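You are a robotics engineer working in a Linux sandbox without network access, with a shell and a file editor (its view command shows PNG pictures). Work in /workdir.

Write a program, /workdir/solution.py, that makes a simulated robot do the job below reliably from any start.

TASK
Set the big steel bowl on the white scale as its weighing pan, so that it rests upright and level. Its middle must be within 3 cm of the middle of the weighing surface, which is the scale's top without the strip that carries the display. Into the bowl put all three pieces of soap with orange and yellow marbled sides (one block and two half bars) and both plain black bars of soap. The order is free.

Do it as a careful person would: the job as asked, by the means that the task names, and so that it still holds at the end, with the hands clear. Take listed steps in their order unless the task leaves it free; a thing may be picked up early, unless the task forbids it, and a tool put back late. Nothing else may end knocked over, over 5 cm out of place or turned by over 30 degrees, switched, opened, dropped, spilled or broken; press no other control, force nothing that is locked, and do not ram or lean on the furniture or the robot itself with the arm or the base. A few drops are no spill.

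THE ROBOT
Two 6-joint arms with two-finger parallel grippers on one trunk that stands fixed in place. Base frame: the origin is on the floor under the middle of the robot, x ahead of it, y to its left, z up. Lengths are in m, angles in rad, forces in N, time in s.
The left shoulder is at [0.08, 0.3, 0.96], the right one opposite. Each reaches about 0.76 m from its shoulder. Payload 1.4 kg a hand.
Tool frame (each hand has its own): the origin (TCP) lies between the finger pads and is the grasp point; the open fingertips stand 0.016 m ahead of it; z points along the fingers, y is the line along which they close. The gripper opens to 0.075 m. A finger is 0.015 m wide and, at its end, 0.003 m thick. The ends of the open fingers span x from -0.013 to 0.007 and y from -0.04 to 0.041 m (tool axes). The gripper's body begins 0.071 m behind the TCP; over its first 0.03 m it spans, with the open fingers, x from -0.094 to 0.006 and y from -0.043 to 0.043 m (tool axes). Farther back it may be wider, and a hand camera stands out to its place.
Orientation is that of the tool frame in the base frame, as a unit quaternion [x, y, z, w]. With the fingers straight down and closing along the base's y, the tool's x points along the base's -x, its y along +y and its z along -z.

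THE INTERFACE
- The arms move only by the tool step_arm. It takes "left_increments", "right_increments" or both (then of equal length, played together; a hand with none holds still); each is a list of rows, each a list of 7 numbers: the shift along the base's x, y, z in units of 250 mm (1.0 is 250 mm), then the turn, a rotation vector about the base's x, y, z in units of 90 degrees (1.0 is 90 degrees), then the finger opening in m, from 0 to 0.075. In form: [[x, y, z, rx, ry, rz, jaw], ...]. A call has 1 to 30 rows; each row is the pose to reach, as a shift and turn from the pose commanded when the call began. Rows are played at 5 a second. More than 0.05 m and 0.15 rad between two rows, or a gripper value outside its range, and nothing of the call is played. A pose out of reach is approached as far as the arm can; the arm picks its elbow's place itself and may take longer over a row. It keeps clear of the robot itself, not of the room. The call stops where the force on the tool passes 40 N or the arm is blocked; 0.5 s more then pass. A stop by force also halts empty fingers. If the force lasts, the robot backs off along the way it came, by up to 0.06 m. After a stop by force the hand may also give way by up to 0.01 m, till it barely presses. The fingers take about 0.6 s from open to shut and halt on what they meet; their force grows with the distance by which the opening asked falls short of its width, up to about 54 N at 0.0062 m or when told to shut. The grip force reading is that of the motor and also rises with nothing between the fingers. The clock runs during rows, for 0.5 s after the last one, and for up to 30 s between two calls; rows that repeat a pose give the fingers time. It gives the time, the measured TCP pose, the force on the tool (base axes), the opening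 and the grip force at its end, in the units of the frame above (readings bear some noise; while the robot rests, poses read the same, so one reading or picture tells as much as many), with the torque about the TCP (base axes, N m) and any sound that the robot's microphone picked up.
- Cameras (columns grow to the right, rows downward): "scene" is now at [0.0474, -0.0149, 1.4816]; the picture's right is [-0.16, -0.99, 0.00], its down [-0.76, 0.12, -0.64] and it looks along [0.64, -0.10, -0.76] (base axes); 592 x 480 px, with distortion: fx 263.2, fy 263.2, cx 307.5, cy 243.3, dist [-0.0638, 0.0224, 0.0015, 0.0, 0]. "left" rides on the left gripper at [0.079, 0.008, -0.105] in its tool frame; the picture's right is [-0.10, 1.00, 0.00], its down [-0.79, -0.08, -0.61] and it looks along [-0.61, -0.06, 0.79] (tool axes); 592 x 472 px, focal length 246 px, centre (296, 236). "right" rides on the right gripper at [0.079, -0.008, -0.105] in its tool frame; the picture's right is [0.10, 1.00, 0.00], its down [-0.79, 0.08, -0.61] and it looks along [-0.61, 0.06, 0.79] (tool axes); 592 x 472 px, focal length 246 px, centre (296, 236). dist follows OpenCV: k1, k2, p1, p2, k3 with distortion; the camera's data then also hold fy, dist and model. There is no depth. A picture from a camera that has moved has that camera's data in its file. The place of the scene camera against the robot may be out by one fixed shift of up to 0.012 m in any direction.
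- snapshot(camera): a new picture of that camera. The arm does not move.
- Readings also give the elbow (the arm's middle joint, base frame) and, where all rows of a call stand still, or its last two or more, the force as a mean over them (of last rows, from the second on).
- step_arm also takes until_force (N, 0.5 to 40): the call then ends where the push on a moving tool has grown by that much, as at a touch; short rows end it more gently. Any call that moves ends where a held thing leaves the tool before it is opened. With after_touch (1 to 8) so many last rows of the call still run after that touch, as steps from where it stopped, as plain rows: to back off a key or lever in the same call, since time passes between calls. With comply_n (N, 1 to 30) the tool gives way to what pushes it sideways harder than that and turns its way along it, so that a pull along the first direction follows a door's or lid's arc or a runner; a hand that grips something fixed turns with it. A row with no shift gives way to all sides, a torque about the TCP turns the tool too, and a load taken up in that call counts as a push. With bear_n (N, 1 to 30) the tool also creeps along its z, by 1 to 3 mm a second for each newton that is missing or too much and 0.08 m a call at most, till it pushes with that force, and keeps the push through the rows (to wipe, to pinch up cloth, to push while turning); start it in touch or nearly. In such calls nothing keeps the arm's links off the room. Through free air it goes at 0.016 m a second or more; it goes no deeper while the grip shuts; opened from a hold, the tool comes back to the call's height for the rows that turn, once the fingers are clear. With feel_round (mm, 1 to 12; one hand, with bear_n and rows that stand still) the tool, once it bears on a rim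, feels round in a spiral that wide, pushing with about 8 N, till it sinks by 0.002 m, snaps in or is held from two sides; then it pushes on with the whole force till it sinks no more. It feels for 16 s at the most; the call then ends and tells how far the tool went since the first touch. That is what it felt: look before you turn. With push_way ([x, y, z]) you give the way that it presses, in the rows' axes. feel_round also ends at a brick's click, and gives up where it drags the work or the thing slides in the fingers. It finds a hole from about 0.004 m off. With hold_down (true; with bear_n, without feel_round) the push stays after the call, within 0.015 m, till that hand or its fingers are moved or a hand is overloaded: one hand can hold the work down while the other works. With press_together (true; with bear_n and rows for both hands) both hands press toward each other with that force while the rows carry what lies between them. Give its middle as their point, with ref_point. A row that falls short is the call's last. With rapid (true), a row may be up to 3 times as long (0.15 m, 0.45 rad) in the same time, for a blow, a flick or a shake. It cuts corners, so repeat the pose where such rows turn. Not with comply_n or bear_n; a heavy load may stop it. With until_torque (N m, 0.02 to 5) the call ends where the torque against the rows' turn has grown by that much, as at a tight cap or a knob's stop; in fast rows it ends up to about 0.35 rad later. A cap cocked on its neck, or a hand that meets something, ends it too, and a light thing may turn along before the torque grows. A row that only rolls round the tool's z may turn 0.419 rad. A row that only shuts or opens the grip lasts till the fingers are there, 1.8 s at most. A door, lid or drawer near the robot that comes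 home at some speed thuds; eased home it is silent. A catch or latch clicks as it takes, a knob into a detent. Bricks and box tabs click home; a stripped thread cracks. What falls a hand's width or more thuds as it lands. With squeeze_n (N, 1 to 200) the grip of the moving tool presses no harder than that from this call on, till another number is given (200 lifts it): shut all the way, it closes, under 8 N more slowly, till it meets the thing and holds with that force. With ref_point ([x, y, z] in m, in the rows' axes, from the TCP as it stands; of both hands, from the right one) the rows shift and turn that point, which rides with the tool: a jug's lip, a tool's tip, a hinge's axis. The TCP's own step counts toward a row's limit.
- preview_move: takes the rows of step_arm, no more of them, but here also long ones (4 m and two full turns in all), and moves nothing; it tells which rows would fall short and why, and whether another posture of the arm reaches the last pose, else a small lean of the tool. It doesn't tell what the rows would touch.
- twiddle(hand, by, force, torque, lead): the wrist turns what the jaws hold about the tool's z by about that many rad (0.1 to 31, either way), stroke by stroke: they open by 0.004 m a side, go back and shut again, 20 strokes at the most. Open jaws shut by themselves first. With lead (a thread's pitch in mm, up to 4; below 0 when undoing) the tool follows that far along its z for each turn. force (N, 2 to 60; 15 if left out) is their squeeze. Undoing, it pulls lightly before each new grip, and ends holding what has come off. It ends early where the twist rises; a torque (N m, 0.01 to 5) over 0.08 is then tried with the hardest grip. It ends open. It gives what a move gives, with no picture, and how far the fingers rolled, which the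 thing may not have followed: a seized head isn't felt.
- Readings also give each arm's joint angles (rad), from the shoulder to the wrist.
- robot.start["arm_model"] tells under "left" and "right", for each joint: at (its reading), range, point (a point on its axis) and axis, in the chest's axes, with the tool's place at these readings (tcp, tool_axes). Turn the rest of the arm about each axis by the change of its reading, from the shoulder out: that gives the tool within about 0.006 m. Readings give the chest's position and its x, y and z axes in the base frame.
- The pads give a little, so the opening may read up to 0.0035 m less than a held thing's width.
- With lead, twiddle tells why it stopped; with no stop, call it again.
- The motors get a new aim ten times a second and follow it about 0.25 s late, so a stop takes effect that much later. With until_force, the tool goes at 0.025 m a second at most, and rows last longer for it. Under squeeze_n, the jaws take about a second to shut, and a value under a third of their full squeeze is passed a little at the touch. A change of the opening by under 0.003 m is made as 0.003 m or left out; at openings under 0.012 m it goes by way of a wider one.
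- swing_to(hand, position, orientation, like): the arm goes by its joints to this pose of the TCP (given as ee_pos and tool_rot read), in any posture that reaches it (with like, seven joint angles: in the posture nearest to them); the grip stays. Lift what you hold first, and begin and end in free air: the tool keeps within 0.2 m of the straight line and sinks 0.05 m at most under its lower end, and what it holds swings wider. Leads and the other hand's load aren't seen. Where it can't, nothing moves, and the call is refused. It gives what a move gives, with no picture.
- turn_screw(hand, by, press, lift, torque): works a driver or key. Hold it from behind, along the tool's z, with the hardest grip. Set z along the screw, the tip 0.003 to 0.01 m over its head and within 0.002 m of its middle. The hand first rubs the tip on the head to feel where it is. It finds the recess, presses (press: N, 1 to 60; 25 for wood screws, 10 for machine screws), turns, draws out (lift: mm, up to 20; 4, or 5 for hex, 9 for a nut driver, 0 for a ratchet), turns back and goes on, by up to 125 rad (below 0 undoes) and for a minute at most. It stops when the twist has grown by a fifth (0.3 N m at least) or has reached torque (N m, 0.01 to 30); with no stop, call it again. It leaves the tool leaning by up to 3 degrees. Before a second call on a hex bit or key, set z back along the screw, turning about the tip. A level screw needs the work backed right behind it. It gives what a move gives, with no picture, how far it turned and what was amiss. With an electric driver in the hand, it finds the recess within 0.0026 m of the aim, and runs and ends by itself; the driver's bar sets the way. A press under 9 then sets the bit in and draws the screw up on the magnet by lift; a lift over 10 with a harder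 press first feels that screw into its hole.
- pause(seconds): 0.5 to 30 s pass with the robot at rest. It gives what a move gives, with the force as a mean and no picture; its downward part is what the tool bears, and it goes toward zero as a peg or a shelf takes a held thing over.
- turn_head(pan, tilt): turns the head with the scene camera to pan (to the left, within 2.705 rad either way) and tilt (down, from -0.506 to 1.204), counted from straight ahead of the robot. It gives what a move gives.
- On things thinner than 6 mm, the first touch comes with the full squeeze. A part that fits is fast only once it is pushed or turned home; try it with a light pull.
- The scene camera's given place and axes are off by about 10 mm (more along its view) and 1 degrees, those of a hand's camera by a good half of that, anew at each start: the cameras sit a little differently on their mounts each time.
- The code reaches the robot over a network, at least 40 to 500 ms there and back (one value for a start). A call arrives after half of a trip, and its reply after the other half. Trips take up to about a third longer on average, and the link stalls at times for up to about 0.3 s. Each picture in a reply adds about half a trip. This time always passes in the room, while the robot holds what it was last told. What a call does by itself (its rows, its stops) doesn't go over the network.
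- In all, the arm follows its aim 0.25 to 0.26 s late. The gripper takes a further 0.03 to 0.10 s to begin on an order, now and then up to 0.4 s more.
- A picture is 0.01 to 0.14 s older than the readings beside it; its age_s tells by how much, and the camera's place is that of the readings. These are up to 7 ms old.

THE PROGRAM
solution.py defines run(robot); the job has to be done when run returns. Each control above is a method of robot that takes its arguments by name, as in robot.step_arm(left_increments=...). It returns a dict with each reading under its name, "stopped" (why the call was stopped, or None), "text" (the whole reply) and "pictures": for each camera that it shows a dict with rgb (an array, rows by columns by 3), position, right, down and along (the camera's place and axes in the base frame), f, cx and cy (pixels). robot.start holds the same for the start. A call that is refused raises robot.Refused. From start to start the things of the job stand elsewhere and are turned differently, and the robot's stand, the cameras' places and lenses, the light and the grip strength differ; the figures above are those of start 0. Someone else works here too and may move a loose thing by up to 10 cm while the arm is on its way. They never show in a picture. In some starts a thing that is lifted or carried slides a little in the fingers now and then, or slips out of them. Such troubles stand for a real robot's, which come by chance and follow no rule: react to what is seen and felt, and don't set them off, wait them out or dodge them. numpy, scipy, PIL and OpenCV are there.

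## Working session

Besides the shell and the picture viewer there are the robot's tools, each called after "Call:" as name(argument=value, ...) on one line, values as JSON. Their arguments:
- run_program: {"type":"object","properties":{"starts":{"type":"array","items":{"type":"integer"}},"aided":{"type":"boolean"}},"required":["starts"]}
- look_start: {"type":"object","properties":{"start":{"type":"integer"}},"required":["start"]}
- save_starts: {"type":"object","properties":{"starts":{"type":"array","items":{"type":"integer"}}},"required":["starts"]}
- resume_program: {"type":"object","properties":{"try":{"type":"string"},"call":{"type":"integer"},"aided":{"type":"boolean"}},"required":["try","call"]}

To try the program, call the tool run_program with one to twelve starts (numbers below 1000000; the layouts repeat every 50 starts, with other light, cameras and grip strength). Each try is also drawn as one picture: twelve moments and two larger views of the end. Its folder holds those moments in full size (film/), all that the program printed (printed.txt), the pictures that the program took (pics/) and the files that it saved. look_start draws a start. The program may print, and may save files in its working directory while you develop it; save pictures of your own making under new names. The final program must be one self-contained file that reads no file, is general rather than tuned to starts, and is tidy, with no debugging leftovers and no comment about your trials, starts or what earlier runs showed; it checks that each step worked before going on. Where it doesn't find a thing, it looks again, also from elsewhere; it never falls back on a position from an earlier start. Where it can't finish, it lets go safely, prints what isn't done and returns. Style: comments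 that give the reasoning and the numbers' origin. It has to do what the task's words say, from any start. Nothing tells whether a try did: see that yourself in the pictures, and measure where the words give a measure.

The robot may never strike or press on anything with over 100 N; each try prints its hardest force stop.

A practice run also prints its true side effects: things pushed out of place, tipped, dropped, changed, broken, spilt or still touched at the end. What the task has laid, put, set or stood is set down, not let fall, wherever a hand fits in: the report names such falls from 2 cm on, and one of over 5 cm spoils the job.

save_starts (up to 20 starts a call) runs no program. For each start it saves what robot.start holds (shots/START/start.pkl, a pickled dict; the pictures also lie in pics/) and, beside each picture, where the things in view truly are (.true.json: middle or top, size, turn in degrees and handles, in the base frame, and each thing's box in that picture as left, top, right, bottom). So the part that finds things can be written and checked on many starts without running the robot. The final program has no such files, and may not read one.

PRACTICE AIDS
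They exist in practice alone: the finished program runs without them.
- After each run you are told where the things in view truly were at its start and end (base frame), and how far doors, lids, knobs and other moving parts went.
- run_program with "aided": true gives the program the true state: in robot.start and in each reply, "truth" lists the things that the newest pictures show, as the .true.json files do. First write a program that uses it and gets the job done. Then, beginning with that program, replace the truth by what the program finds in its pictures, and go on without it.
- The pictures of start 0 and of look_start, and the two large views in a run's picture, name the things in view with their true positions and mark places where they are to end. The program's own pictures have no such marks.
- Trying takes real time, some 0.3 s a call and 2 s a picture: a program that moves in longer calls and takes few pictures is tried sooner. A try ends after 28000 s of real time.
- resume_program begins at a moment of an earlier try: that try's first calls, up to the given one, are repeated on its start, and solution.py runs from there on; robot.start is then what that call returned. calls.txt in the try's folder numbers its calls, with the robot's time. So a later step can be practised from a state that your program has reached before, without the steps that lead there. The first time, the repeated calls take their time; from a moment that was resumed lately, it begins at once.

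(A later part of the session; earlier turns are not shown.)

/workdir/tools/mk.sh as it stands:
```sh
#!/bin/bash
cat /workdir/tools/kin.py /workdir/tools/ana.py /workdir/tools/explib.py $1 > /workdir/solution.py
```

```bash
cd /workdir; wc -l src/*.py; cat mk.sh; cat dev/harness.py | head -120
```

```text
  192 src/p1.py
  451 src/p2.py
  378 src/p3.py
  326 src/p4.py
  381 src/p5.py
 1728 total
#!/bin/bash
cd /workdir; if [ "$1" = final ]; then cat src/p[1-5].py > solution.py; else cat src/p[1-5].py dev/harness.py > solution.py; fi; python -c "import ast;ast.parse(open('solution.py').read())" && wc -l solution.py


# ---- development harness (not part of the final program)
import pickle, time as _time, traceback as _tb
np.set_printoptions(precision=3, suppress=True, linewidth=200)
LOG = []; ST = dict(calls=0, truth=None, t=0)
def P(*a):
    print('[%d|%.0f]' % (ST['calls'], ST['t']), *a, file=DBG); DBG.flush()
DBG = open('debug.txt', 'w')
def yaw(p): return np.arctan2(p.axes[1, 0], p.axes[0, 0])
def mm(v): return np.round(np.array(v) * 1000).astype(int)
def dg(v): return np.round(np.degrees(v), 1)
class Spy:
    def __init__(s, r): s.r = r; s.start = r.start; s.Refused = r.Refused; ST['truth'] = r.start.get('truth')
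    def __getattr__(s, name):
        def call(**k):
            a = getattr(s.r, name)(**k); ST['calls'] += 1; ST['t'] = a.get('time', ST['t'])
            if name == 'snapshot':
                ST['truth'] = a.get('truth'); ST['pic'] = list(a['pictures'].values())[0]
            extra = [l for l in a['text'].split('\n') if name != 'snapshot' and l.strip() and not any(k in l for k in ('ee_pos','tool_rot','ft_force','wrist_torque','gripper_width','grasp_force','joint angles','elbow','chest','head pan','joints allow','time:','mean force','stops so far'))]
            if extra or a.get('stopped'): P('   !!', a.get('stopped'), [l.split('can: ')[-1] for l in extra])
            return a
        return call
def tru(*names):
    return [(o['name'][:14], mm(o.get('centre', o.get('top'))).tolist(), o.get('yaw'), o.get('tilt')) for o in ST['truth'] or [] if any(n in o['name'] for n in names)]
def wrap(owner, name, before=None, after=None):
    f = getattr(owner, name) if owner else globals()[name]
    def g(*a, **k):
        c = before(*a, **k) if before else None
        r = f(*a, **k)
        if after: after(r, c, *a, **k)
        return r
    if owner: setattr(owner, name, g)
    else: globals()[name] = g
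def pose_txt(p, R):
    z = R[:, 2]; return 'p%s head %.0f tilt %.0f bank %.0f' % (mm(p), np.degrees(np.arctan2(-R[1, 0] + z[1], -R[0, 0] + z[0])), np.degrees(np.arccos(-z[2])), np.degrees(np.arcsin(R[2, 1])))
def snap(x):
    r = x[0] if isinstance(x, tuple) else x
    v, w, r.background, r.view = r.background, r.view, None, None
    try: return copy.deepcopy(x)
    finally: r.background, r.view = v, w
def _survey(r, c, j):
    R = j.room
    P('SURVEY', *(['pan', mm(R.pan), 'yaw', dg(yaw(R.scale)), 'front', mm(R.front - R.pan[0])] if ST['calls'] < 10 else []), 'pile', len(R.pile), 'bowl', mm(R.bowl.foot - R.pan), ' '.join('%s%s%d/%d' % (p.kind[-8:].strip()[:4], mm(p.centre - R.pan * (1, 1, 0)).tolist(), int(np.degrees(yaw(p)) % 180), int(p.size[2] * 1000)) + 'L' * int(p.leans) for p in R.pieces).replace(', ', ','))
    if ST['truth'] and (ST['calls'] < 10 or j.setbacks or not j.missing or not R.pile): P('   truth', ' '.join('%s%s%s' % (o[0][:3] + o[0][-1], o[1], (int(o[2]), o[3])) for o in tru('bowl', 'pan', 'marbled', 'tar')).replace(', ', ','))
    LOG.append(dict(what='survey', pic=ST['pic'], truth=ST['truth'], room=snap(R), shift=j.camera_shift, axes=ST['axes'], call=ST['calls']))
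wrap(Job, 'survey', after=_survey)
wrap(Job, 'head_view', after=lambda v, c, *a: ST.update(axes=v.axes))
def _st(r, c, j, view):
    if j.right.holding or not r:
        P('   station', r, j.room.bowl and j.room.scale and mm(j.room.bowl.foot - j.room.pan), 'goal', j.room.scale and mm(j.bowl_goal().foot - j.room.pan), tru('bowl')); LOG.append(dict(what='survey', label='held' if r else 'lost', pic=ST['pic'], truth=ST['truth'], room=snap(j.room), shift=j.camera_shift, axes=ST['axes'], call=ST['calls']))
wrap(Job, 'find_station', after=_st)
def _look(v, c, arm, *a):
    ST['look'] = dict(pic=ST['pic'], truth=ST['truth'], position=v.position, axes=v.axes, seen=np.packbits(v.seen > 0), pose=arm.pose, reading=arm.reading, call=ST['calls'], fits=[], load=arm.load, width=arm.width)
wrap(Arm, 'look', after=_look); wrap(Arm, 'look', after=lambda *a: ST.update(looks=ST.get('looks', [])[-1:] + [ST['look']]))
def _loc(r, c, arm, pivot, score, *a):
    way = dict(zip(score.__code__.co_freevars, (x.cell_contents for x in score.__closure__))).get('way')
    ST['look']['fits'].append((pivot, *r, way and (r[1] @ way.axes, way.size)))
wrap(Arm, 'locate', after=_loc)
def _pre(j, arm, piece=None): return snap((j.room, piece))
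def _sight(name):
    f = getattr(Job, name)
    def g(j, arm, *a, **k):
        c = snap((j.room, a[0] if a else None))
        try: return f(j, arm, *a, **k)
        finally: P('  ', name[6:], ' '.join('%.2f%s%d' % (x[1], mm(x[3]), round(dg(np.arctan2(x[2][1, 0], x[2][0, 0])))) + ('/%d' % dg(np.arccos(x[4][0][2, 2])) if x[4] and x[4][0][2, 2] < .9999 else '') for x in (ST['look']['fits'][:1] + sorted(ST['look']['fits'][1:], key=lambda x: -x[1])[:2])), 'err', mm(arm.pose[0] - arm.reading[0]), dg(turn_between(arm.reading[1], arm.pose[1]))); LOG.append(dict(ST['look'], what=name, room=c[0], piece=c[1], arm=arm.name))
    setattr(Job, name, g)
_sight('sight_bowl'); _sight('sight_piece')
_ff = fit_fallen
def fit_fallen(views, piece, room):
    c = snap((room, piece)); r = _ff(views, piece, room); b = r[0]
    P('STUDY', '%.2f' % r[1], mm(b.centre - room.pan * (1, 1, 0)), 'abs', mm(b.centre), 'size', mm(b.size), 'yaw', int(np.degrees(yaw(b)) % 180), 'tilt', dg(np.arccos(min(1, b.axes[2, 2]))), 'shift', mm(r[2]), 'true', sorted(tru('marbled', 'tar'), key=lambda o: length(np.array(o[1]) / 1000 - b.centre))[:1])
    LOG.append(dict(what='study', looks=ST['looks'][-2:], room=c[0], piece=c[1], call=ST['calls'], found=flat(copy.deepcopy(b)), score=r[1], shift=r[2], truth=ST['truth']))
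    return r
wrap(None, 'plan_transfer', after=lambda g, c, arm, room, piece, *a: P('GRIP', piece.kind, 'rel', mm(g.position - piece.centre), pose_txt(g.position, g.axes), 'w', mm(g.width), mm(g.opening), 'at', mm(piece.centre - room.pan * (1, 1, 0)), int(np.degrees(yaw(piece)) % 180), dg(np.arccos(min(1, piece.axes[2, 2]))), 'back', g.back, 'cost %.3f' % g.cost))
wrap(Job, 'lay', before=lambda *a: ST.update(lay=1), after=lambda *a: ST.update(lay=0))
def _lay(l, c, arm, room, load, *a):
    if len(arm.load): P('LAY', pose_txt(l.position - room.bowl.foot, l.axes), 'mid', mm(l.position + l.axes @ load.mean(0) - room.bowl.foot), 'back', l.back, 'cost %.3f' % l.cost); ST['layplan'] = l
wrap(None, 'plan_lay', after=_lay)
wrap(None, 'plan_look', after=lambda r, c, arm, room, piece, h: P('LOOK', round(h, 1), pose_txt(r[0] - piece.centre, r[1]), mm((piece.centre - r[0] - r[1] @ arm.camera_at) @ r[1] @ arm.camera_axes)))
wrap(None, 'plan_carry', after=lambda r, c, *a: P('CARRY', dg(r)))
def _move(r, c, arm, p, R, *a, **k):
    MOVES.append(([length(p - q) for q in ST.pop('mv')], length(p - c), arm.holding, a[:1] == (0.01,) and len(a) == 1))
    if arm.holding and abs(arm.width - arm.held_width) > 0.003: P('   width', mm(arm.width))
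    if length(p - arm.pose[0]) > 0.005: P('   move miss', mm(p - arm.pose[0]), 'lead', mm(arm.aim[0] - arm.reading[0]), 'slack', mm(arm.slack(p, R)))
MOVES = []; PLAYS = []
wrap(Arm, 'move', before=lambda arm, *a, **k: (ST.update(mv=[]), arm.pose[0])[1], after=_move)
def _play(r, c, arm, *a, **k):
    if 'trace' in ST: ST['trace'].append((arm.reading[0], arm.aim[0]))
    PLAYS.append((arm.side, joints_for(arm.side, *arm.aim)[0], joints_for(arm.side, *arm.reading)[0], arm.holding, 'trace' in ST, ST['calls'], arm.aim[0] - arm.reading[0]))
    if 'mv' in ST: ST['mv'].append(arm.pose[0])
wrap(Arm, 'play', after=_play)
def _feel(r, c, arm, way, *a, **k):
    T, C = np.array(ST.pop('trace')).transpose(1, 0, 2); lag = (C - T) @ way; l = ST.get('layplan')
    P('   feel', mm(r), 'lags', ' '.join(map(str, mm(lag[1:] - lag[0]))), 'side', mm((T[-1] - T[0]) - way * ((T[-1] - T[0]) @ way)), *(['above plan', mm((arm.pose[0] - l.position) @ l.back), 'range', mm(a[0] - FEEL_FROM)] if ST.get('lay') else []))
wrap(Arm, 'feel', before=lambda arm, *a, **k: ST.update(trace=[(arm.reading[0], arm.aim[0])]), after=_feel)
def peek(arm, label):
    if PEEK:
        arm.robot.snapshot(camera=arm.name); LOG.append(dict(what='peek', label=label, pic=ST['pic'], truth=ST['truth'], pose=arm.pose, call=ST['calls'], load=arm.load, camera=(arm.camera_at, arm.camera_axes), width=arm.width))
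        if ST['truth']:
            near = sorted(tru('marbled', 'tar') if arm.name == 'left' else tru('bowl'), key=lambda o: length(np.array(o[1]) / 1000 - arm.pose[0]))[:1]
            bowl = tru('bowl'); rel = np.array(bowl[0][1]) - (0, 0, 62) if bowl and label != 'took' and arm.name == 'left' else 0
            mid = arm.pose[0] + arm.pose[1] @ arm.load.mean(0) if arm.holding else None
            P('   peek', label, *[(o[0][:3], (np.array(o[1]) - rel).tolist(), *o[2:]) for o in near], *(['believed', mm(mid - ST['job'].room.bowl.foot), 'bowl', bowl[0][1:]] if label == 'release' and bowl and arm.name == 'left' else []))
wrap(Arm, 'take', after=lambda r, c, arm, *a: (P('   took', mm(arm.width)), peek(arm, 'took')))
wrap(Arm, 'let_go', before=lambda arm, *a: peek(arm, 'release'), after=lambda r, c, arm, *a: peek(arm, 'released'))
DROP = 0.8
SLIDE = 0
def _slide(arm, points, width):
    if SLIDE and width == 0.014: p, R = arm.pose; arm.move(p - SLIDE * R[:, 2] / -R[2, 2], R)
wrap(Arm, 'take', before=_slide)
RESUME = None
_play0 = Arm.play; _rng = np.random.default_rng()
def _dropplay(arm, poses, *a, **k):
    d = ST.get('drop')
    if d is not None and arm.holding and arm.name == 'left' and length(poses[-1][0] - arm.aim[0]) > 0.03:
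        if d >= 1: ST['drop'] = 0.12 + (d - 1) * .4
        if d < 1 or len(poses) > 1:
            d = ST.pop('drop')
            _play0(arm, poses[:max(1, int(len(poses) * d))] if len(poses) > 1 else [(arm.aim[0] + (.7 + .3 * d) * (poses[0][0] - arm.aim[0]), arm.aim[1])], *a, **k)
```

```bash
cd /workdir; cat src/p1.py src/p2.py
```

```text
"""Set the steel bowl on the scale and lay the marbled and the black soap into it.

The head camera finds the things by matching their outlines and colours. The right hand
carries the bowl by its rim; the soap is then moved piece by piece. The arms are soft and read
some degrees off, so each hand looks with its own camera before it grips or enters the bowl,
and it feels a set-down from how the arm falls behind its command. The bench is looked over
again after every step, so whatever was moved or has slipped is taken from where it then lies.

Lengths are in m and angles in rad, in the base frame. A pose is a pair (position, axes).
Most functions take whole stacks of candidates along their leading dimensions.
"""
import copy
import functools
import itertools
from collections import Counter

import cv2
import numpy as np
from scipy.spatial.transform import Rotation

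# Sizes of the furniture and the things, measured on them.
BENCH = 0.86                                   # height of the bench top
STOCK_FROM, STOCK_HEIGHT = 0.098, 0.085        # other soap fills the bench behind a front strip
SCALE = np.array([0.22, 0.17, 0.018])
DISPLAY_STRIP = 0.036                          # along one short side of the scale's top
RIM_HEIGHT, RIM_OUTER, RIM_INNER = 0.124, 0.129, 0.1225
BOWL_R = np.array([0, 0.05, 0.07, 0.084, 0.101, 0.111, 0.117, 0.12, 0.129])    # wall profile
BOWL_Z = np.array([0, 0.0001, 0.012, 0.025, 0.05, 0.075, 0.1, 0.122, 0.124])
SOAP = {'marbled block': (0.088, 0.042, 0.035),                                # longest side first
        'marbled half bar': (0.089, 0.037, 0.022),
        'black bar': (0.088, 0.058, 0.027)}
WANTED = Counter({'marbled block': 1, 'marbled half bar': 2, 'black bar': 2})

OPEN = 0.075
UP = np.array([0.0, 0.0, 1.0])
FINGERS_DOWN = np.diag([-1.0, 1.0, -1.0])
CORNERS = np.array(list(itertools.product((-0.5, 0.5), repeat=3)))
FLAT_CIRCLE = np.array([(np.cos(angle), np.sin(angle), 0) for angle in np.arange(24) * np.pi / 12])
RANDOM = np.random.default_rng(0)


class Setback(Exception):
    """A step did not go as it should; the bench has to be looked at afresh."""


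# ------------------------------------------------------------------------------- geometry

def rotation(vector):
    return Rotation.from_rotvec(vector).as_matrix()


def turn_between(first, second):
    """The rotation vector that takes the first axes to the second."""
    return Rotation.from_matrix(second @ np.swapaxes(first, -1, -2)).as_rotvec()


def about(axis, angle):
    """Rotation about the x, y or z axis (0, 1 or 2)."""
    i, j = (axis + 1) % 3, (axis + 2) % 3
    matrix = np.zeros(np.shape(angle) + (3, 3))
    matrix[..., axis, axis] = 1
    matrix[..., i, i] = matrix[..., j, j] = np.cos(angle)
    matrix[..., j, i] = np.sin(angle)
    matrix[..., i, j] = -np.sin(angle)
    return matrix


def hand_axes(heading, tilt, bank=0.0):
    """Fingers down, then tilted towards the heading; bank tips the line they close along."""
    return about(2, heading) @ about(0, bank) @ about(1, -tilt) @ FINGERS_DOWN


def vector(x, y, z):
    return np.stack(np.broadcast_arrays(x, y, z), -1).astype(float)


def length(vectors):
    return np.sqrt(np.einsum('...i,...i', vectors, vectors))


def placed(points, position, axes):
    """Points of a body, in the frame in which the body has this pose."""
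    return points @ np.swapaxes(axes, -1, -2) + position[..., None, :]


def short_of(wanted, value):
    return np.maximum(0, wanted - value)


def minimise(cost, mean, spread, rounds=14, batch=200):
    """Cross-entropy search: the costs here are cheap in batches but have kinks and side minima."""
    mean = np.array(mean, float)
    best, covariance = mean, np.diag(np.square(spread))
    for _ in range(rounds):
        trials = RANDOM.multivariate_normal(mean, covariance, batch, check_valid='ignore')
        trials[0], trials[1] = best, mean
        costs = cost(trials)
        elite = trials[np.argsort(costs)[:batch // 10]]
        covariance = 0.25 * covariance + 0.75 * (elite - mean).T @ (elite - mean) / len(elite)
        best, mean = elite[0], elite.mean(0)
    return best, costs.min()


class Box:
    """A cuboid. Its size is given along its own axes."""

    def __init__(self, kind, centre, axes, size):
        self.kind, self.axes = kind, axes
        self.centre, self.size = np.array(centre, float), np.array(size, float)

    def moved(self, shift, yaw=0.0):
        return Box(self.kind, self.centre + shift, about(2, yaw) @ self.axes, self.size)

    @property
    def leans(self):
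        return self.axes[2, 2] < 0.9999

    @property
    def bottom(self):
        return self.centre[2] - abs(self.axes[2]) @ self.size / 2

    @property
    def top(self):
        return 2 * self.centre[2] - self.bottom

    def corners(self):
        return placed(CORNERS * self.size, self.centre, self.axes)

    def skin(self):
        """Points on its faces, at most about 15 mm apart."""
        steps = [np.linspace(-0.5, 0.5, int(np.ceil(side / 0.015)) + 1) for side in self.size]
        grid = np.array(list(itertools.product(*steps)))
        return placed(grid[abs(grid).max(1) > 0.49] * self.size, self.centre, self.axes)

    def gap(self, points):
        """Distance of points from it, below zero inside."""
        over = abs((points - self.centre) @ self.axes) - self.size / 2
        deepest = np.maximum(np.maximum(over[..., 0], over[..., 1]), over[..., 2])
        return length(np.maximum(over, 0)) + np.minimum(deepest, 0)


def standing(kind, size, tipped=(0, 0, 0)):
    """A box over the origin with its lowest corner at height zero."""
    box = Box(kind, np.zeros(3), rotation(tipped), size)
    return box.moved(-box.bottom * UP)


def wall_table():
    """Distance from the bowl's wall, by radius and height, in steps of 2 mm."""
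    along = np.linspace(0, len(BOWL_R) - 1, 250)
    wall_r, wall_z = (np.interp(along, range(len(part)), part) for part in (BOWL_R, BOWL_Z))
    r, z = np.mgrid[0:0.2:0.002, -0.03:0.2:0.002]
    return np.hypot(r[..., None] - wall_r, z[..., None] - wall_z).min(-1) - 0.003


class Bowl:
    """The bowl, placed by the middle of its foot."""
    WALL = wall_table()

    def __init__(self, foot, axes=np.eye(3)):
        self.foot, self.axes = np.array(foot, float), axes

    @property
    def rim(self):
        return self.foot + self.axes[..., 2] * RIM_HEIGHT

    def gap(self, points):
        """Distance of points from its wall."""
        local = (points - self.foot) @ self.axes
        i = np.hypot(local[..., 0], local[..., 1]) / 0.002 + 0.5
        j = (local[..., 2] + 0.03) / 0.002 + 0.5
        rows, columns = self.WALL.shape
        return self.WALL[np.minimum(i, rows - 1).astype(int), np.clip(j, 0, columns - 1).astype(int)]

    def outside(self, points):
        """How far points lie outside the bowl taken as a solid."""
        local = points - self.foot
        beside = length(local[..., :2]) - np.interp(local[..., 2], BOWL_Z, BOWL_R)
        return np.maximum(local[..., 2] - RIM_HEIGHT, beside)

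    def above_floor(self, points):
        """Height of points over the bowl's inside, which lies 3 to 4 mm within the profile."""
        local = points - self.foot
        r = np.hypot(local[..., 0], local[..., 1]) + 0.004
        return local[..., 2] - 0.003 - np.interp(r, BOWL_R, BOWL_Z)

    def skin(self):
        angle = np.linspace(0, 2 * np.pi, 36, endpoint=False)[:, None]
        wall = vector(BOWL_R * np.cos(angle), BOWL_R * np.sin(angle), BOWL_Z)
        return placed(wall.reshape(-1, 3), self.foot, self.axes)


# --------------------------------------------------------------------------------- vision

def ramp(value, low, high):
    return np.clip((value - low) / (high - low), 0, 1)


class View:
    """A picture with its camera, its edges by direction, and what its colours could be."""
    WAYS = 12                                                 # edge directions, 15 degrees apart

    def __init__(self, picture, position=None, axes=None):
        given = np.array([picture[name] for name in ('right', 'down', 'along')]).T
        self.position = np.array(picture['position']) if position is None else position
        self.axes = given if axes is None else axes
        self.focal = np.array([picture['f'], picture.get('fy', picture['f'])])
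        self.middle = np.array([picture['cx'], picture['cy']])
        rgb = np.ascontiguousarray(picture['rgb'], np.float32) / 255
        if 'dist' in picture:
            lens = np.vstack([np.c_[np.diag(self.focal), self.middle], UP])
            rgb = cv2.undistort(rgb, lens, np.array(picture['dist'], float))
        self.rgb = rgb
        self.seen = np.pad(np.ones(np.subtract(rgb.shape[:2], 6), np.float32), 3)
        self.edges = {0: self.find_edges()}
        self.colours = {}

    def find_edges(self):
        # The square root lifts the faint edges of the black bars.
        smooth = cv2.GaussianBlur(np.sqrt(self.rgb + 0.004), (0, 0), 0.7)
        gx, gy = (cv2.Sobel(smooth, cv2.CV_32F, *order) / 8 for order in ((1, 0), (0, 1)))
        xx, xy, yy = (cv2.GaussianBlur(product.sum(2), (0, 0), 0.5) for product in (gx * gx, gx * gy, gy * gy))
        # Dividing by the strongest response nearby makes faint and strong edges count alike
        # and keeps their crests sharp; 0.012 is what the grain of a picture gives.
        norm = 0.55 * cv2.dilate(np.sqrt(xx + yy), np.ones((5, 5))) + 0.012 * 0.55
        ways = np.arange(self.WAYS) * 2 * np.pi / self.WAYS
        return np.array([np.sqrt(np.maximum(0, (xx - yy) * np.cos(way) + 2 * xy * np.sin(way) - 0.7 * (xx + yy)))
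                         / norm for way in ways], np.float32)

    def judge_colours(self, bench_points):
        """Rate each pixel as marbled, black or white, against the bare bench in this very light."""
        rgb = cv2.GaussianBlur(self.rgb, (0, 0), 0.7) + 0.03
        red, green, blue = np.log(rgb).transpose(2, 0, 1)
        pixels = self.pixels(bench_points[None])
        usable = self.at(self.seen, pixels) > 0.5
        if usable.sum() < 20:
            pixels, usable = self.middle * RANDOM.uniform(0, 2, (1, 500, 2)), np.ones((1, 500), bool)
        warm, bright = red - blue, red - np.percentile(self.at(red, pixels)[usable], 60)
        warmer = warm - np.clip(np.median(self.at(warm, pixels)[usable]), 0.3, 0.8)
        pink = red - green - 0.27 * warm                       # the same for the bench in sun and shade
        pink -= np.clip(np.median(self.at(pink, pixels)[usable]), 0, 0.03)
        swirls = np.sqrt(cv2.GaussianBlur(np.square(green - cv2.medianBlur(green, 5)), (0, 0), 1.5))
        self.colours = {
            # Shadows on the bench and the clay bars are as deep an orange as the marbling, but darker.
            'marbled': ramp(warmer + 0.8 * np.minimum(bright, 0), 0.08, 0.32) * ramp(bright, -0.7, -0.45),
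            # A marbled face that looks up is as pale as the bench, but has swirls: 0.04 against 0.01.
            'swirled': ramp(swirls, 0.018, 0.033) * ramp(warmer, -0.05, 0.1) * ramp(bright, -0.55, -0.35),
            # The crust on one face is pink, and turns brown in the shade.
            'crust': np.maximum(
                ramp(pink, 0.025, 0.06) * ramp(bright + pink, -0.3, -0.15) * ramp(warmer - 4 * pink, -0.03, -0.18),
                ramp(pink, 0.05, 0.09) * ramp(bright, -0.7, -0.5) * ramp(warm, 1.6, 1.35)),
            # The black bars' tops shine blue-grey; their sides are very dark and tinted by the bench.
            'black': np.maximum(ramp(warm, 0.3, 0.1) * ramp(bright, -0.25, -0.55),
                                ramp(red - green, 0.45, 0.33) * ramp(bright, -0.95, -1.25)),
            'dark': ramp(bright, -0.35, -0.75),
            'white': ramp(abs(warm), 0.22, 0.1) * ramp(bright, -0.3, -0.1)}

    def squaring_turn(self, doubt):
        """The turn that squares the camera with the room, to about half a degree.

        The long lines in sight (bench, stock, walls, window) mostly run along the base's axes, so
        the plane through the camera and such a line holds one of these axes.
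        """
        lines = cv2.createLineSegmentDetector().detect((255 * np.sqrt(self.rgb.mean(2))).astype(np.uint8))[0]
        ends = np.zeros((1, 2, 2)) if lines is None else lines.reshape(-1, 2, 2)
        ends = ends[(self.at(self.seen, ends).min(1) > 0.5) & (length(ends[:, 0] - ends[:, 1]) > 12)]
        sizes = length(ends[:, 0] - ends[:, 1])
        rays = vector(*np.moveaxis((ends - self.middle) / self.focal, -1, 0), 1) @ self.axes.T
        normals = np.cross(rays[:, 0], rays[:, 1])
        normals /= length(normals)[:, None]

        def cost(tolerance):
            def rate(turns):
                off = abs(normals @ np.swapaxes(rotation(turns), 1, 2)).min(2) / np.hypot(tolerance, 0.35 / sizes)
                return 0.004 * np.square(turns / doubt).sum(1) - weighted(np.exp(-off ** 2 / 2), np.minimum(sizes, 120))
            return rate

        starts = [minimise(cost(tolerance), np.zeros(3), 1.5 * doubt, 7, 300)[0] for tolerance in (0.03, 0.015, 0.008)]
        return min((minimise(cost(0.004), start, [0.012] * 3, 8, 150) for start in starts), key=lambda fit: fit[1])[0]

    def pixels(self, points):
        local = (points - self.position) @ self.axes
        return local[..., :2] / np.maximum(local[..., 2:], 0.01) * self.focal + self.middle

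    @staticmethod
    def at(image, pixels):
        return cv2.remap(image.astype(np.float32, copy=False), pixels.astype(np.float32), None, cv2.INTER_LINEAR)

    def outline(self, points, margin):
        """A mask of the pixels that a convex body covers."""
        mask = np.zeros(self.seen.shape, np.uint8)
        cv2.fillConvexPoly(mask, cv2.convexHull(np.round(self.pixels(points)).astype(np.int32)), 1)
        return cv2.dilate(mask, np.ones((2 * margin + 1,) * 2, np.uint8)) > 0

    def hide(self, points, margin):
        self.seen[self.outline(points, margin)] = 0

    def without(self, boxes):
        rest = copy.copy(self)
        rest.seen = self.seen.copy()
        for box in boxes:
            rest.hide(box.corners(), 1)
        return rest

    def change(self, earlier, points):
        """The shares of a body's outline that an earlier view from the same place shows as different, and as alike."""
        differs = abs(cv2.GaussianBlur(self.rgb - earlier.rgb, (0, 0), 1.2)).max(2) > 0.1
        return weighted((earlier.seen * [differs, ~differs]).reshape(2, -1), self.outline(points, 0).ravel())

    def along(self, first, second, blur):
        """Edge strength along short pieces of line, and whether each piece is in sight."""
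        if blur not in self.edges:
            widen = np.ones((2 * blur - 1,) * 2, np.uint8)
            self.edges[blur] = np.array([cv2.GaussianBlur(cv2.dilate(way, widen), (0, 0), blur)
                                         for way in self.edges[0]])
        first, second = self.pixels(first), self.pixels(second)
        step, pixels = second - first, (first + second) / 2
< truncated lines 318-373 >
... 0.012), centre, axes))
    around = weighted(view.at(view.colours[colour_of(box)], pixels), share * (a ^ b) * view.at(view.seen, pixels))
    return edges + 0.5 * (weighted(*face_colours(view, box, centre, axes), 0.1) - around)


def stack_score(view, box, below, centre, axes, blur):
    """The same for a box that lies on its like, of height below. The seam between them hardly shows."""
    score = box_score(view, box, centre, axes, blur)
    if below < 0.01:
        return score
    stack = Box(box.kind, box.centre, box.axes, box.size + below * UP)
    return (score + box_score(view, stack, centre - below / 2 * axes[..., 2], axes, blur)) / 2


def rim_score(view, centre, axes, blur):
    """How well the two circles of the bowl's lip fit, for each pose of the rim's middle."""
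    angle = np.linspace(0, 2 * np.pi, 90, endpoint=False)[:, None]
    radius, height = np.array([RIM_OUTER, RIM_INNER]), np.array([0, -0.0015])
    ends = [placed(vector(radius * np.cos(angle + end), radius * np.sin(angle + end), height).reshape(-1, 3),
                   centre, axes) for end in (-0.01, 0.01)]
    strength, seen = view.along(*ends, blur)
    near = np.sqrt(length(view.pixels(ends[0]) - view.pixels(ends[1])))     # the near part tells more
    return weighted(strength, seen * near, doubt=15)


def in_batches(score, trials):
    return np.concatenate([score(trials[at:at + 2000]) for at in range(0, len(trials), 2000)])


def bench_grid(front, depth, step):
    """Places on the bench from its front edge back, over the width that the arms can reach."""
    x, y = np.mgrid[front:front + depth:step, -0.75:0.8:step]
    return vector(x, y, BENCH).reshape(-1, 3)


def find_front(view):
    """The x of the bench's front edge: the long line with the lit top behind it and shade before."""
    x, y = np.meshgrid(np.arange(0.25, 0.7, 0.002), np.arange(-0.45, 0.55, 0.01), indexing='ij')
    strength, seen = view.along(vector(x, y - 0.002, BENCH), vector(x, y + 0.002, BENCH), 1)
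    top, side = (view.at(view.rgb[..., 1], view.pixels(vector(x + step, y, BENCH))) for step in (0.008, -0.008))
    score = weighted(strength * (top - side), seen, doubt=20)
    return x[score.argmax(), 0] if score.max() > 0.04 else None


def refine_box(view, box, spread=0.004, blur=0):
    """Slide and turn a box on its support till it fits best; gives the box and its score."""
    def cost(trials):
        return -box_score(view, box, box.centre + vector(*trials.T[:2], 0), about(2, trials[:, 2]) @ box.axes, blur)
    best, lowest = minimise(cost, np.zeros(3), [spread, spread, 0.008 / box.size[:2].max()], 8, 100)
    return box.moved(vector(*best[:2], 0), best[2]), -lowest


def search_box(view, box, places, tries, blur=0):
    """The best fits of a standing box on one of these places, turned in any way."""
    names = ('marbled', 'swirled') + ('crust',) * bool(blur) if colour_of(box) == 'marbled' else (colour_of(box),)
    patch = cv2.blur(np.max([view.colours[name] for name in names] + [1 - view.seen], 0), (7, 7))
    places = places[view.at(patch, view.pixels(places[:, None] + box.centre))[:, 0] > 0.3]
    if not len(places):
        return []
    yaws = np.arange(24 if box.leans else 12) * np.pi / 12
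    trials = np.c_[np.repeat(places, len(yaws), 0), np.tile(yaws, len(places))]
    scores = in_batches(lambda some: box_score(view, box, some[:, :3] + box.centre, about(2, some[:, 3]) @ box.axes,
                                               2 * blur or 1), trials)
    found = []
    while len(found) < tries and scores.max() > 0:
        best = trials[scores.argmax()]
        found.append(refine_box(view, box.moved(best[:3], best[3]), blur=blur))
        scores[length(trials[:, :3] - best[:3]) < 0.03] = 0
    return found


PLATE = standing('white plate', [*SCALE[:2], 0.002])           # of the scale only its top shows


def refine_scale(view, scale):
    plate, score = refine_box(view, Box(PLATE.kind, scale.centre + UP * SCALE[2] / 2, scale.axes, PLATE.size), 0.007)
    return Box('scale', plate.centre - UP * SCALE[2] / 2, plate.axes, SCALE), score


def find_scale(view, front):
    """The scale, with its x axis towards the display; None if it isn't in sight."""
    found = search_box(view, PLATE, bench_grid(front + 0.07, 0.2, 0.008) + UP * (SCALE[2] - 0.001), 8)
    plate, score = max(found, key=lambda fit: fit[1], default=(None, 0))
    if score < 0.6:
        return None
    # The display and its key darken one end of the top more than the maker's name does the other.
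    x, y = np.mgrid[0.07:0.1:0.002, -0.07:0.07:0.002]
    ends = [view.at(view.rgb[..., 0], view.pixels(placed(vector(way * x, y, 0), plate.centre, plate.axes)))
            for way in (1, -1)]
    reverse = np.argmax([np.mean(np.percentile(end, 80) - end) for end in ends])
    return Box('scale', plate.centre - UP * SCALE[2] / 2, plate.axes @ about(2, np.pi * reverse), SCALE)


def refine_bowl(view, room, bowl, spread=0.004):
    def cost(places):
        bowls = room.bowl_at(places)
        return -rim_score(view, bowls.rim, bowls.axes, 0)
    best, lowest = minimise(cost, bowl.foot[:2], [spread] * 2, 6, 100)
    return room.bowl_at(best), -lowest


def find_bowl(view, room):
    """The bowl, standing on the bench or the scale; None if it isn't in sight."""
    places = bench_grid(room.front, 0.36, 0.006)[:, :2]
    angle = np.linspace(-2, 2, 16)
    wall = vector(0.105 * np.cos(angle), 0.105 * np.sin(angle), 0)

    def score(some):
        # The wall mirrors the dim room, which tells the bowl from other round things.
        bowls = room.bowl_at(some)
        dark = view.at(view.colours['dark'], view.pixels(bowls.rim[:, None] + wall)).mean(1)
        return rim_score(view, bowls.rim, bowls.axes, 1) + 0.15 * dark

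    bowl, fit = refine_bowl(view, room, room.bowl_at(places[in_batches(score, places).argmax()]))
    return bowl if fit > 0.25 else None


def range_error(view, room, bowl=None):
    """The camera's error along its view, which may be 7 cm: roughly from how large the scale
    looks, or finely from the scale and the bowl together."""
    position, sight = view.position, (room.pan - view.position) / length(room.pan - view.position)
    shifts = np.linspace(-1, 1, 15) * (0.035 if bowl else 0.098)
    scores = []
    for shift in shifts:
        view.position = position + shift * sight
        scores.append(0.5 * refine_scale(view, room.scale)[1] - 5 * shift ** 2
                      + (refine_bowl(view, room, bowl, 0.008)[1] if bowl else 0))
    view.position = position
    return shifts[np.convolve(scores, (1, 2, 1), 'same').argmax()] * sight


def resting_ways(kind, may_lean):
    """How a piece may rest, alone or stacked on its like: the box that shows, the count, and a
    discount on its score for the ways that it would seldom come to."""
    long, wide, thin = SOAP[kind]
    flat, on_edge, upright = (long, wide, thin), (long, thin, wide), (wide, thin, long)
    level = {'marbled block': [(upright, 1, 0), (flat, 1, 0.03), (on_edge, 1, 0.05)],
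             'marbled half bar': [(on_edge, 2, 0), (on_edge, 1, 0), (flat, 1, 0.02), (upright, 1, 0.15)],
             'black bar': [(flat, 2, 0), (flat, 1, 0), (on_edge, 1, 0.05), (upright, 1, 0.1)]}[kind]
    ways = [(standing(kind, np.multiply(size, (1, 1, count))), count, discount) for size, count, discount in level]
    if may_lean:                                               # on a neighbour, with an end or a long side
        tips = [(0, 0.38, 0), (0, 0.78, 0), (0, 1.18, 0), (0.5, 0, 0)]
        ways += [(standing(kind, size, tipped), 1, 0.08) for size in (flat, on_edge) for tipped in tips]
    return ways


def credit(view, box, room):
    """What speaks for or against a fit besides its score, from where all the pieces last were seen.

    Clay and charcoal bars in the stock come near the wanted soap in colour and score up to 0.67.
    But a piece either lies where one did before, or it has brought its colour with it.
    """
    pose, corners = (box.centre[None], box.axes[None]), box.corners()
    now, shown = face_colours(view, box, *pose)
    if shown.sum() < 0.4 or weighted(now, shown, 0.1)[0] < 0.3 or not room.has_room_for(box):
        return -1
    if any(piece.kind == box.kind and piece.gap(box.centre) < 0.005 for piece in room.settled):
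        return 0.05
    if room.background is None:
        return -1.5 * np.clip(box.centre[0] - room.front - STOCK_FROM, 0, 0.1)
    if min(length(box.centre - place) for place in [room.bowl.foot] + [piece.centre for piece in room.settled]) > 0.25:
        return -1                                              # farther than it could tumble or be moved
    # Among the stock there has to be a change, and not only where a piece stood before and hid the stock.
    different, alike = room.view.change(room.background, corners)
    if different < (0.08 + 0.3 * alike if room.stock_gap(corners).min() < -0.01 else 0.15 * alike - 0.05):
        return -1
    before, bare = face_colours(room.background, box, *pose)
    brought = ((now - 2 * before) * np.minimum(shown, bare)).sum()
    return brought * (0.15 if brought > 0 else 0.6) - 0.06 * ramp(room.stock_gap(corners).min(), -0.005, -0.02)


def unstacked(box, count):
    """The pieces of a stack of this many."""
    heights = box.size[2] * ((np.arange(count) + 0.5) / count - 0.5)
    return [Box(box.kind, box.centre + height * UP, box.axes, box.size / (1, 1, count)) for height in heights]


def explain(view, room, missing, may_lean):
    """The set of boxes that best explains the picture, with no more of a kind than are missing."""
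    places = bench_grid(room.front + 0.005, 0.26, 0.006)
    places[:, 2] = room.level_at(places)
    in_strip = places[:, 0] < room.front + STOCK_FROM
    fits = []
    for kind, part in itertools.product(missing, (in_strip, ~in_strip)):
        found = [(box, score - discount, count) for way, count, discount in resting_ways(kind, may_lean)
                 if count <= missing[kind] for box, score in search_box(view, way, places[part], 2 if way.leans else 4)]
        for box, score, count in found:
            # A true stack fits better than any single piece in its place; two that lie side by side don't.
            if count == 1 or not any(rival > score and box.gap(single.centre) < 0.005 for single, rival, _ in found):
                worth = (score + credit(view, box, room) - 0.52) * count                     # true fits: 0.55 to 1.1
                if worth > 0:
                    fits.append((worth, count, box, view.outline(box.corners(), 0)))
    fits = sorted(fits, key=lambda fit: -fit[0])[:40]
    clash = [[(a[3] & b[3]).sum() > 0.35 * min(a[3].sum(), b[3].sum()) or a[2].gap(b[2].centre) < 0.005
              for a in fits] for b in fits]

    def best_set(chosen, left):
        options = [(sum(fits[i][0] for i in chosen), chosen)]
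        for i in range(chosen[-1] + 1 if chosen else 0, len(fits)):
            _, count, box, _ = fits[i]
            if count <= left[box.kind] and not any(clash[i][j] for j in chosen):
                options.append(best_set(chosen + [i], left - Counter({box.kind: count})))
        return max(options)

    return [piece for i in best_set([], missing)[1] for piece in unstacked(fits[i][2], fits[i][1])]


def find_pieces(view, room, missing):
    """The missing pieces that show. Those not in their old places may lean, or be half hidden by the others."""
    # The bowl mirrors the soap, and the bench's edge would pass for the edge of a piece.
    view = view.without([Box('edge', (room.front, 0, BENCH), np.eye(3), (0.004, 1, 0))])
    view.hide(room.bowl.skin(), 2)
    found = [piece for piece in explain(view, room, missing, False) if not room.strayed(piece)]
    more = explain(view.without(found), room, missing - Counter(piece.kind for piece in found), True)
    return found + [piece for piece in more if all(other.gap(piece.centre) > 0.005 for other in found)]


def other_ways(piece, room):
    """How a piece that was seen from afar may truly lie, each way with a discount on its score."""
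    if piece.bottom > room.level_at(piece.centre) + 0.005:
        return [(piece, 0)]
    # The two short sides are easily mixed up, most of all on an upright piece.
    upright = piece.size[2] == piece.size.max()
    size = piece.size[[1, 0, 2] if upright else [0, 2, 1]]
    swapped = Box(piece.kind, piece.centre + UP * (size[2] - piece.size[2]) / 2, piece.axes, size)
    return [(piece, 0), (swapped, 0 if upright else 0.06)]


def fit_two_views(views, box):
    """Fit a box to two views from a hand, which may be some mm off against each other. Its lowest
    corner keeps its height, and a level box stays level. Gives it as the last view has it, and its score."""
    doubt = np.array([0.012, 0.012, 0.004, 0.25, 0.25, 0.2, 0.004, 0.004, 0.003])

    def unpack(trials):
        axes = rotation(trials[..., 3:6] * (box.leans, box.leans, 1)) @ box.axes
        return vector(*box.centre[:2], box.bottom + abs(axes[..., 2, :]) @ box.size / 2) + trials[..., :3], axes

    def cost(blur):
        def rate(trials):
            centres, axes = unpack(trials)
            scores = (box_score(view, box, centres + shift, axes, blur)
                      for view, shift in zip(views, (trials[:, 6:], 0)))
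            return 0.008 * np.square(trials / doubt).sum(1) - sum(scores) / 2
        return rate

    best = np.zeros(9)
    for blur, spread in ((4, 0.8), (2, 0.5), (0, 0.25)):
        best, lowest = minimise(cost(blur), best, spread * doubt, 10, 300)
    return Box(box.kind, *unpack(best), box.size), -lowest


def fit_fallen(views, piece, room):
    """How a piece that was seen from afar, and may have fallen in any way, lies in two close views.
    Gives the box, its score, and how far it shows from where the head's view has it."""
    x, y = np.mgrid[-0.03:0.031:0.006, -0.03:0.031:0.006].reshape(2, -1)
    others, sight = room.without(piece), piece.centre - room.view.position
    places = []
    for level in {BENCH, *(other.top for other in others.pieces)}:       # the head's view tells the height poorly
        some = piece.centre + sight * (level - piece.bottom) / sight[2] + vector(x, y, 0)
        places += [place for place in vector(*some.T[:2], others.level_at(some, level)) if place[2] >= level]
    ways = [(piece, 0.08 * piece.leans)]
    for view in views:
        found = [(score - discount, box, discount) for way, count, discount in resting_ways(piece.kind, True)
                 if count == 1 for box, score in search_box(view, way, np.array(places), 2, blur=2)]
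        ways += [fit[1:] for fit in sorted(found, key=lambda fit: -fit[0])[:6]]
    fits = []
    for way, discount in ways:
        box, score = fit_two_views(views, way)
        afar, agreed = refine_box(room.view, box.moved((way.bottom - box.bottom) * UP), 0.005)
        fits.append((score + 0.3 * agreed - discount - others.unlikely(afar), afar, score, box.centre - afar.centre))
    return max(fits, key=lambda fit: fit[0])[1:]
```

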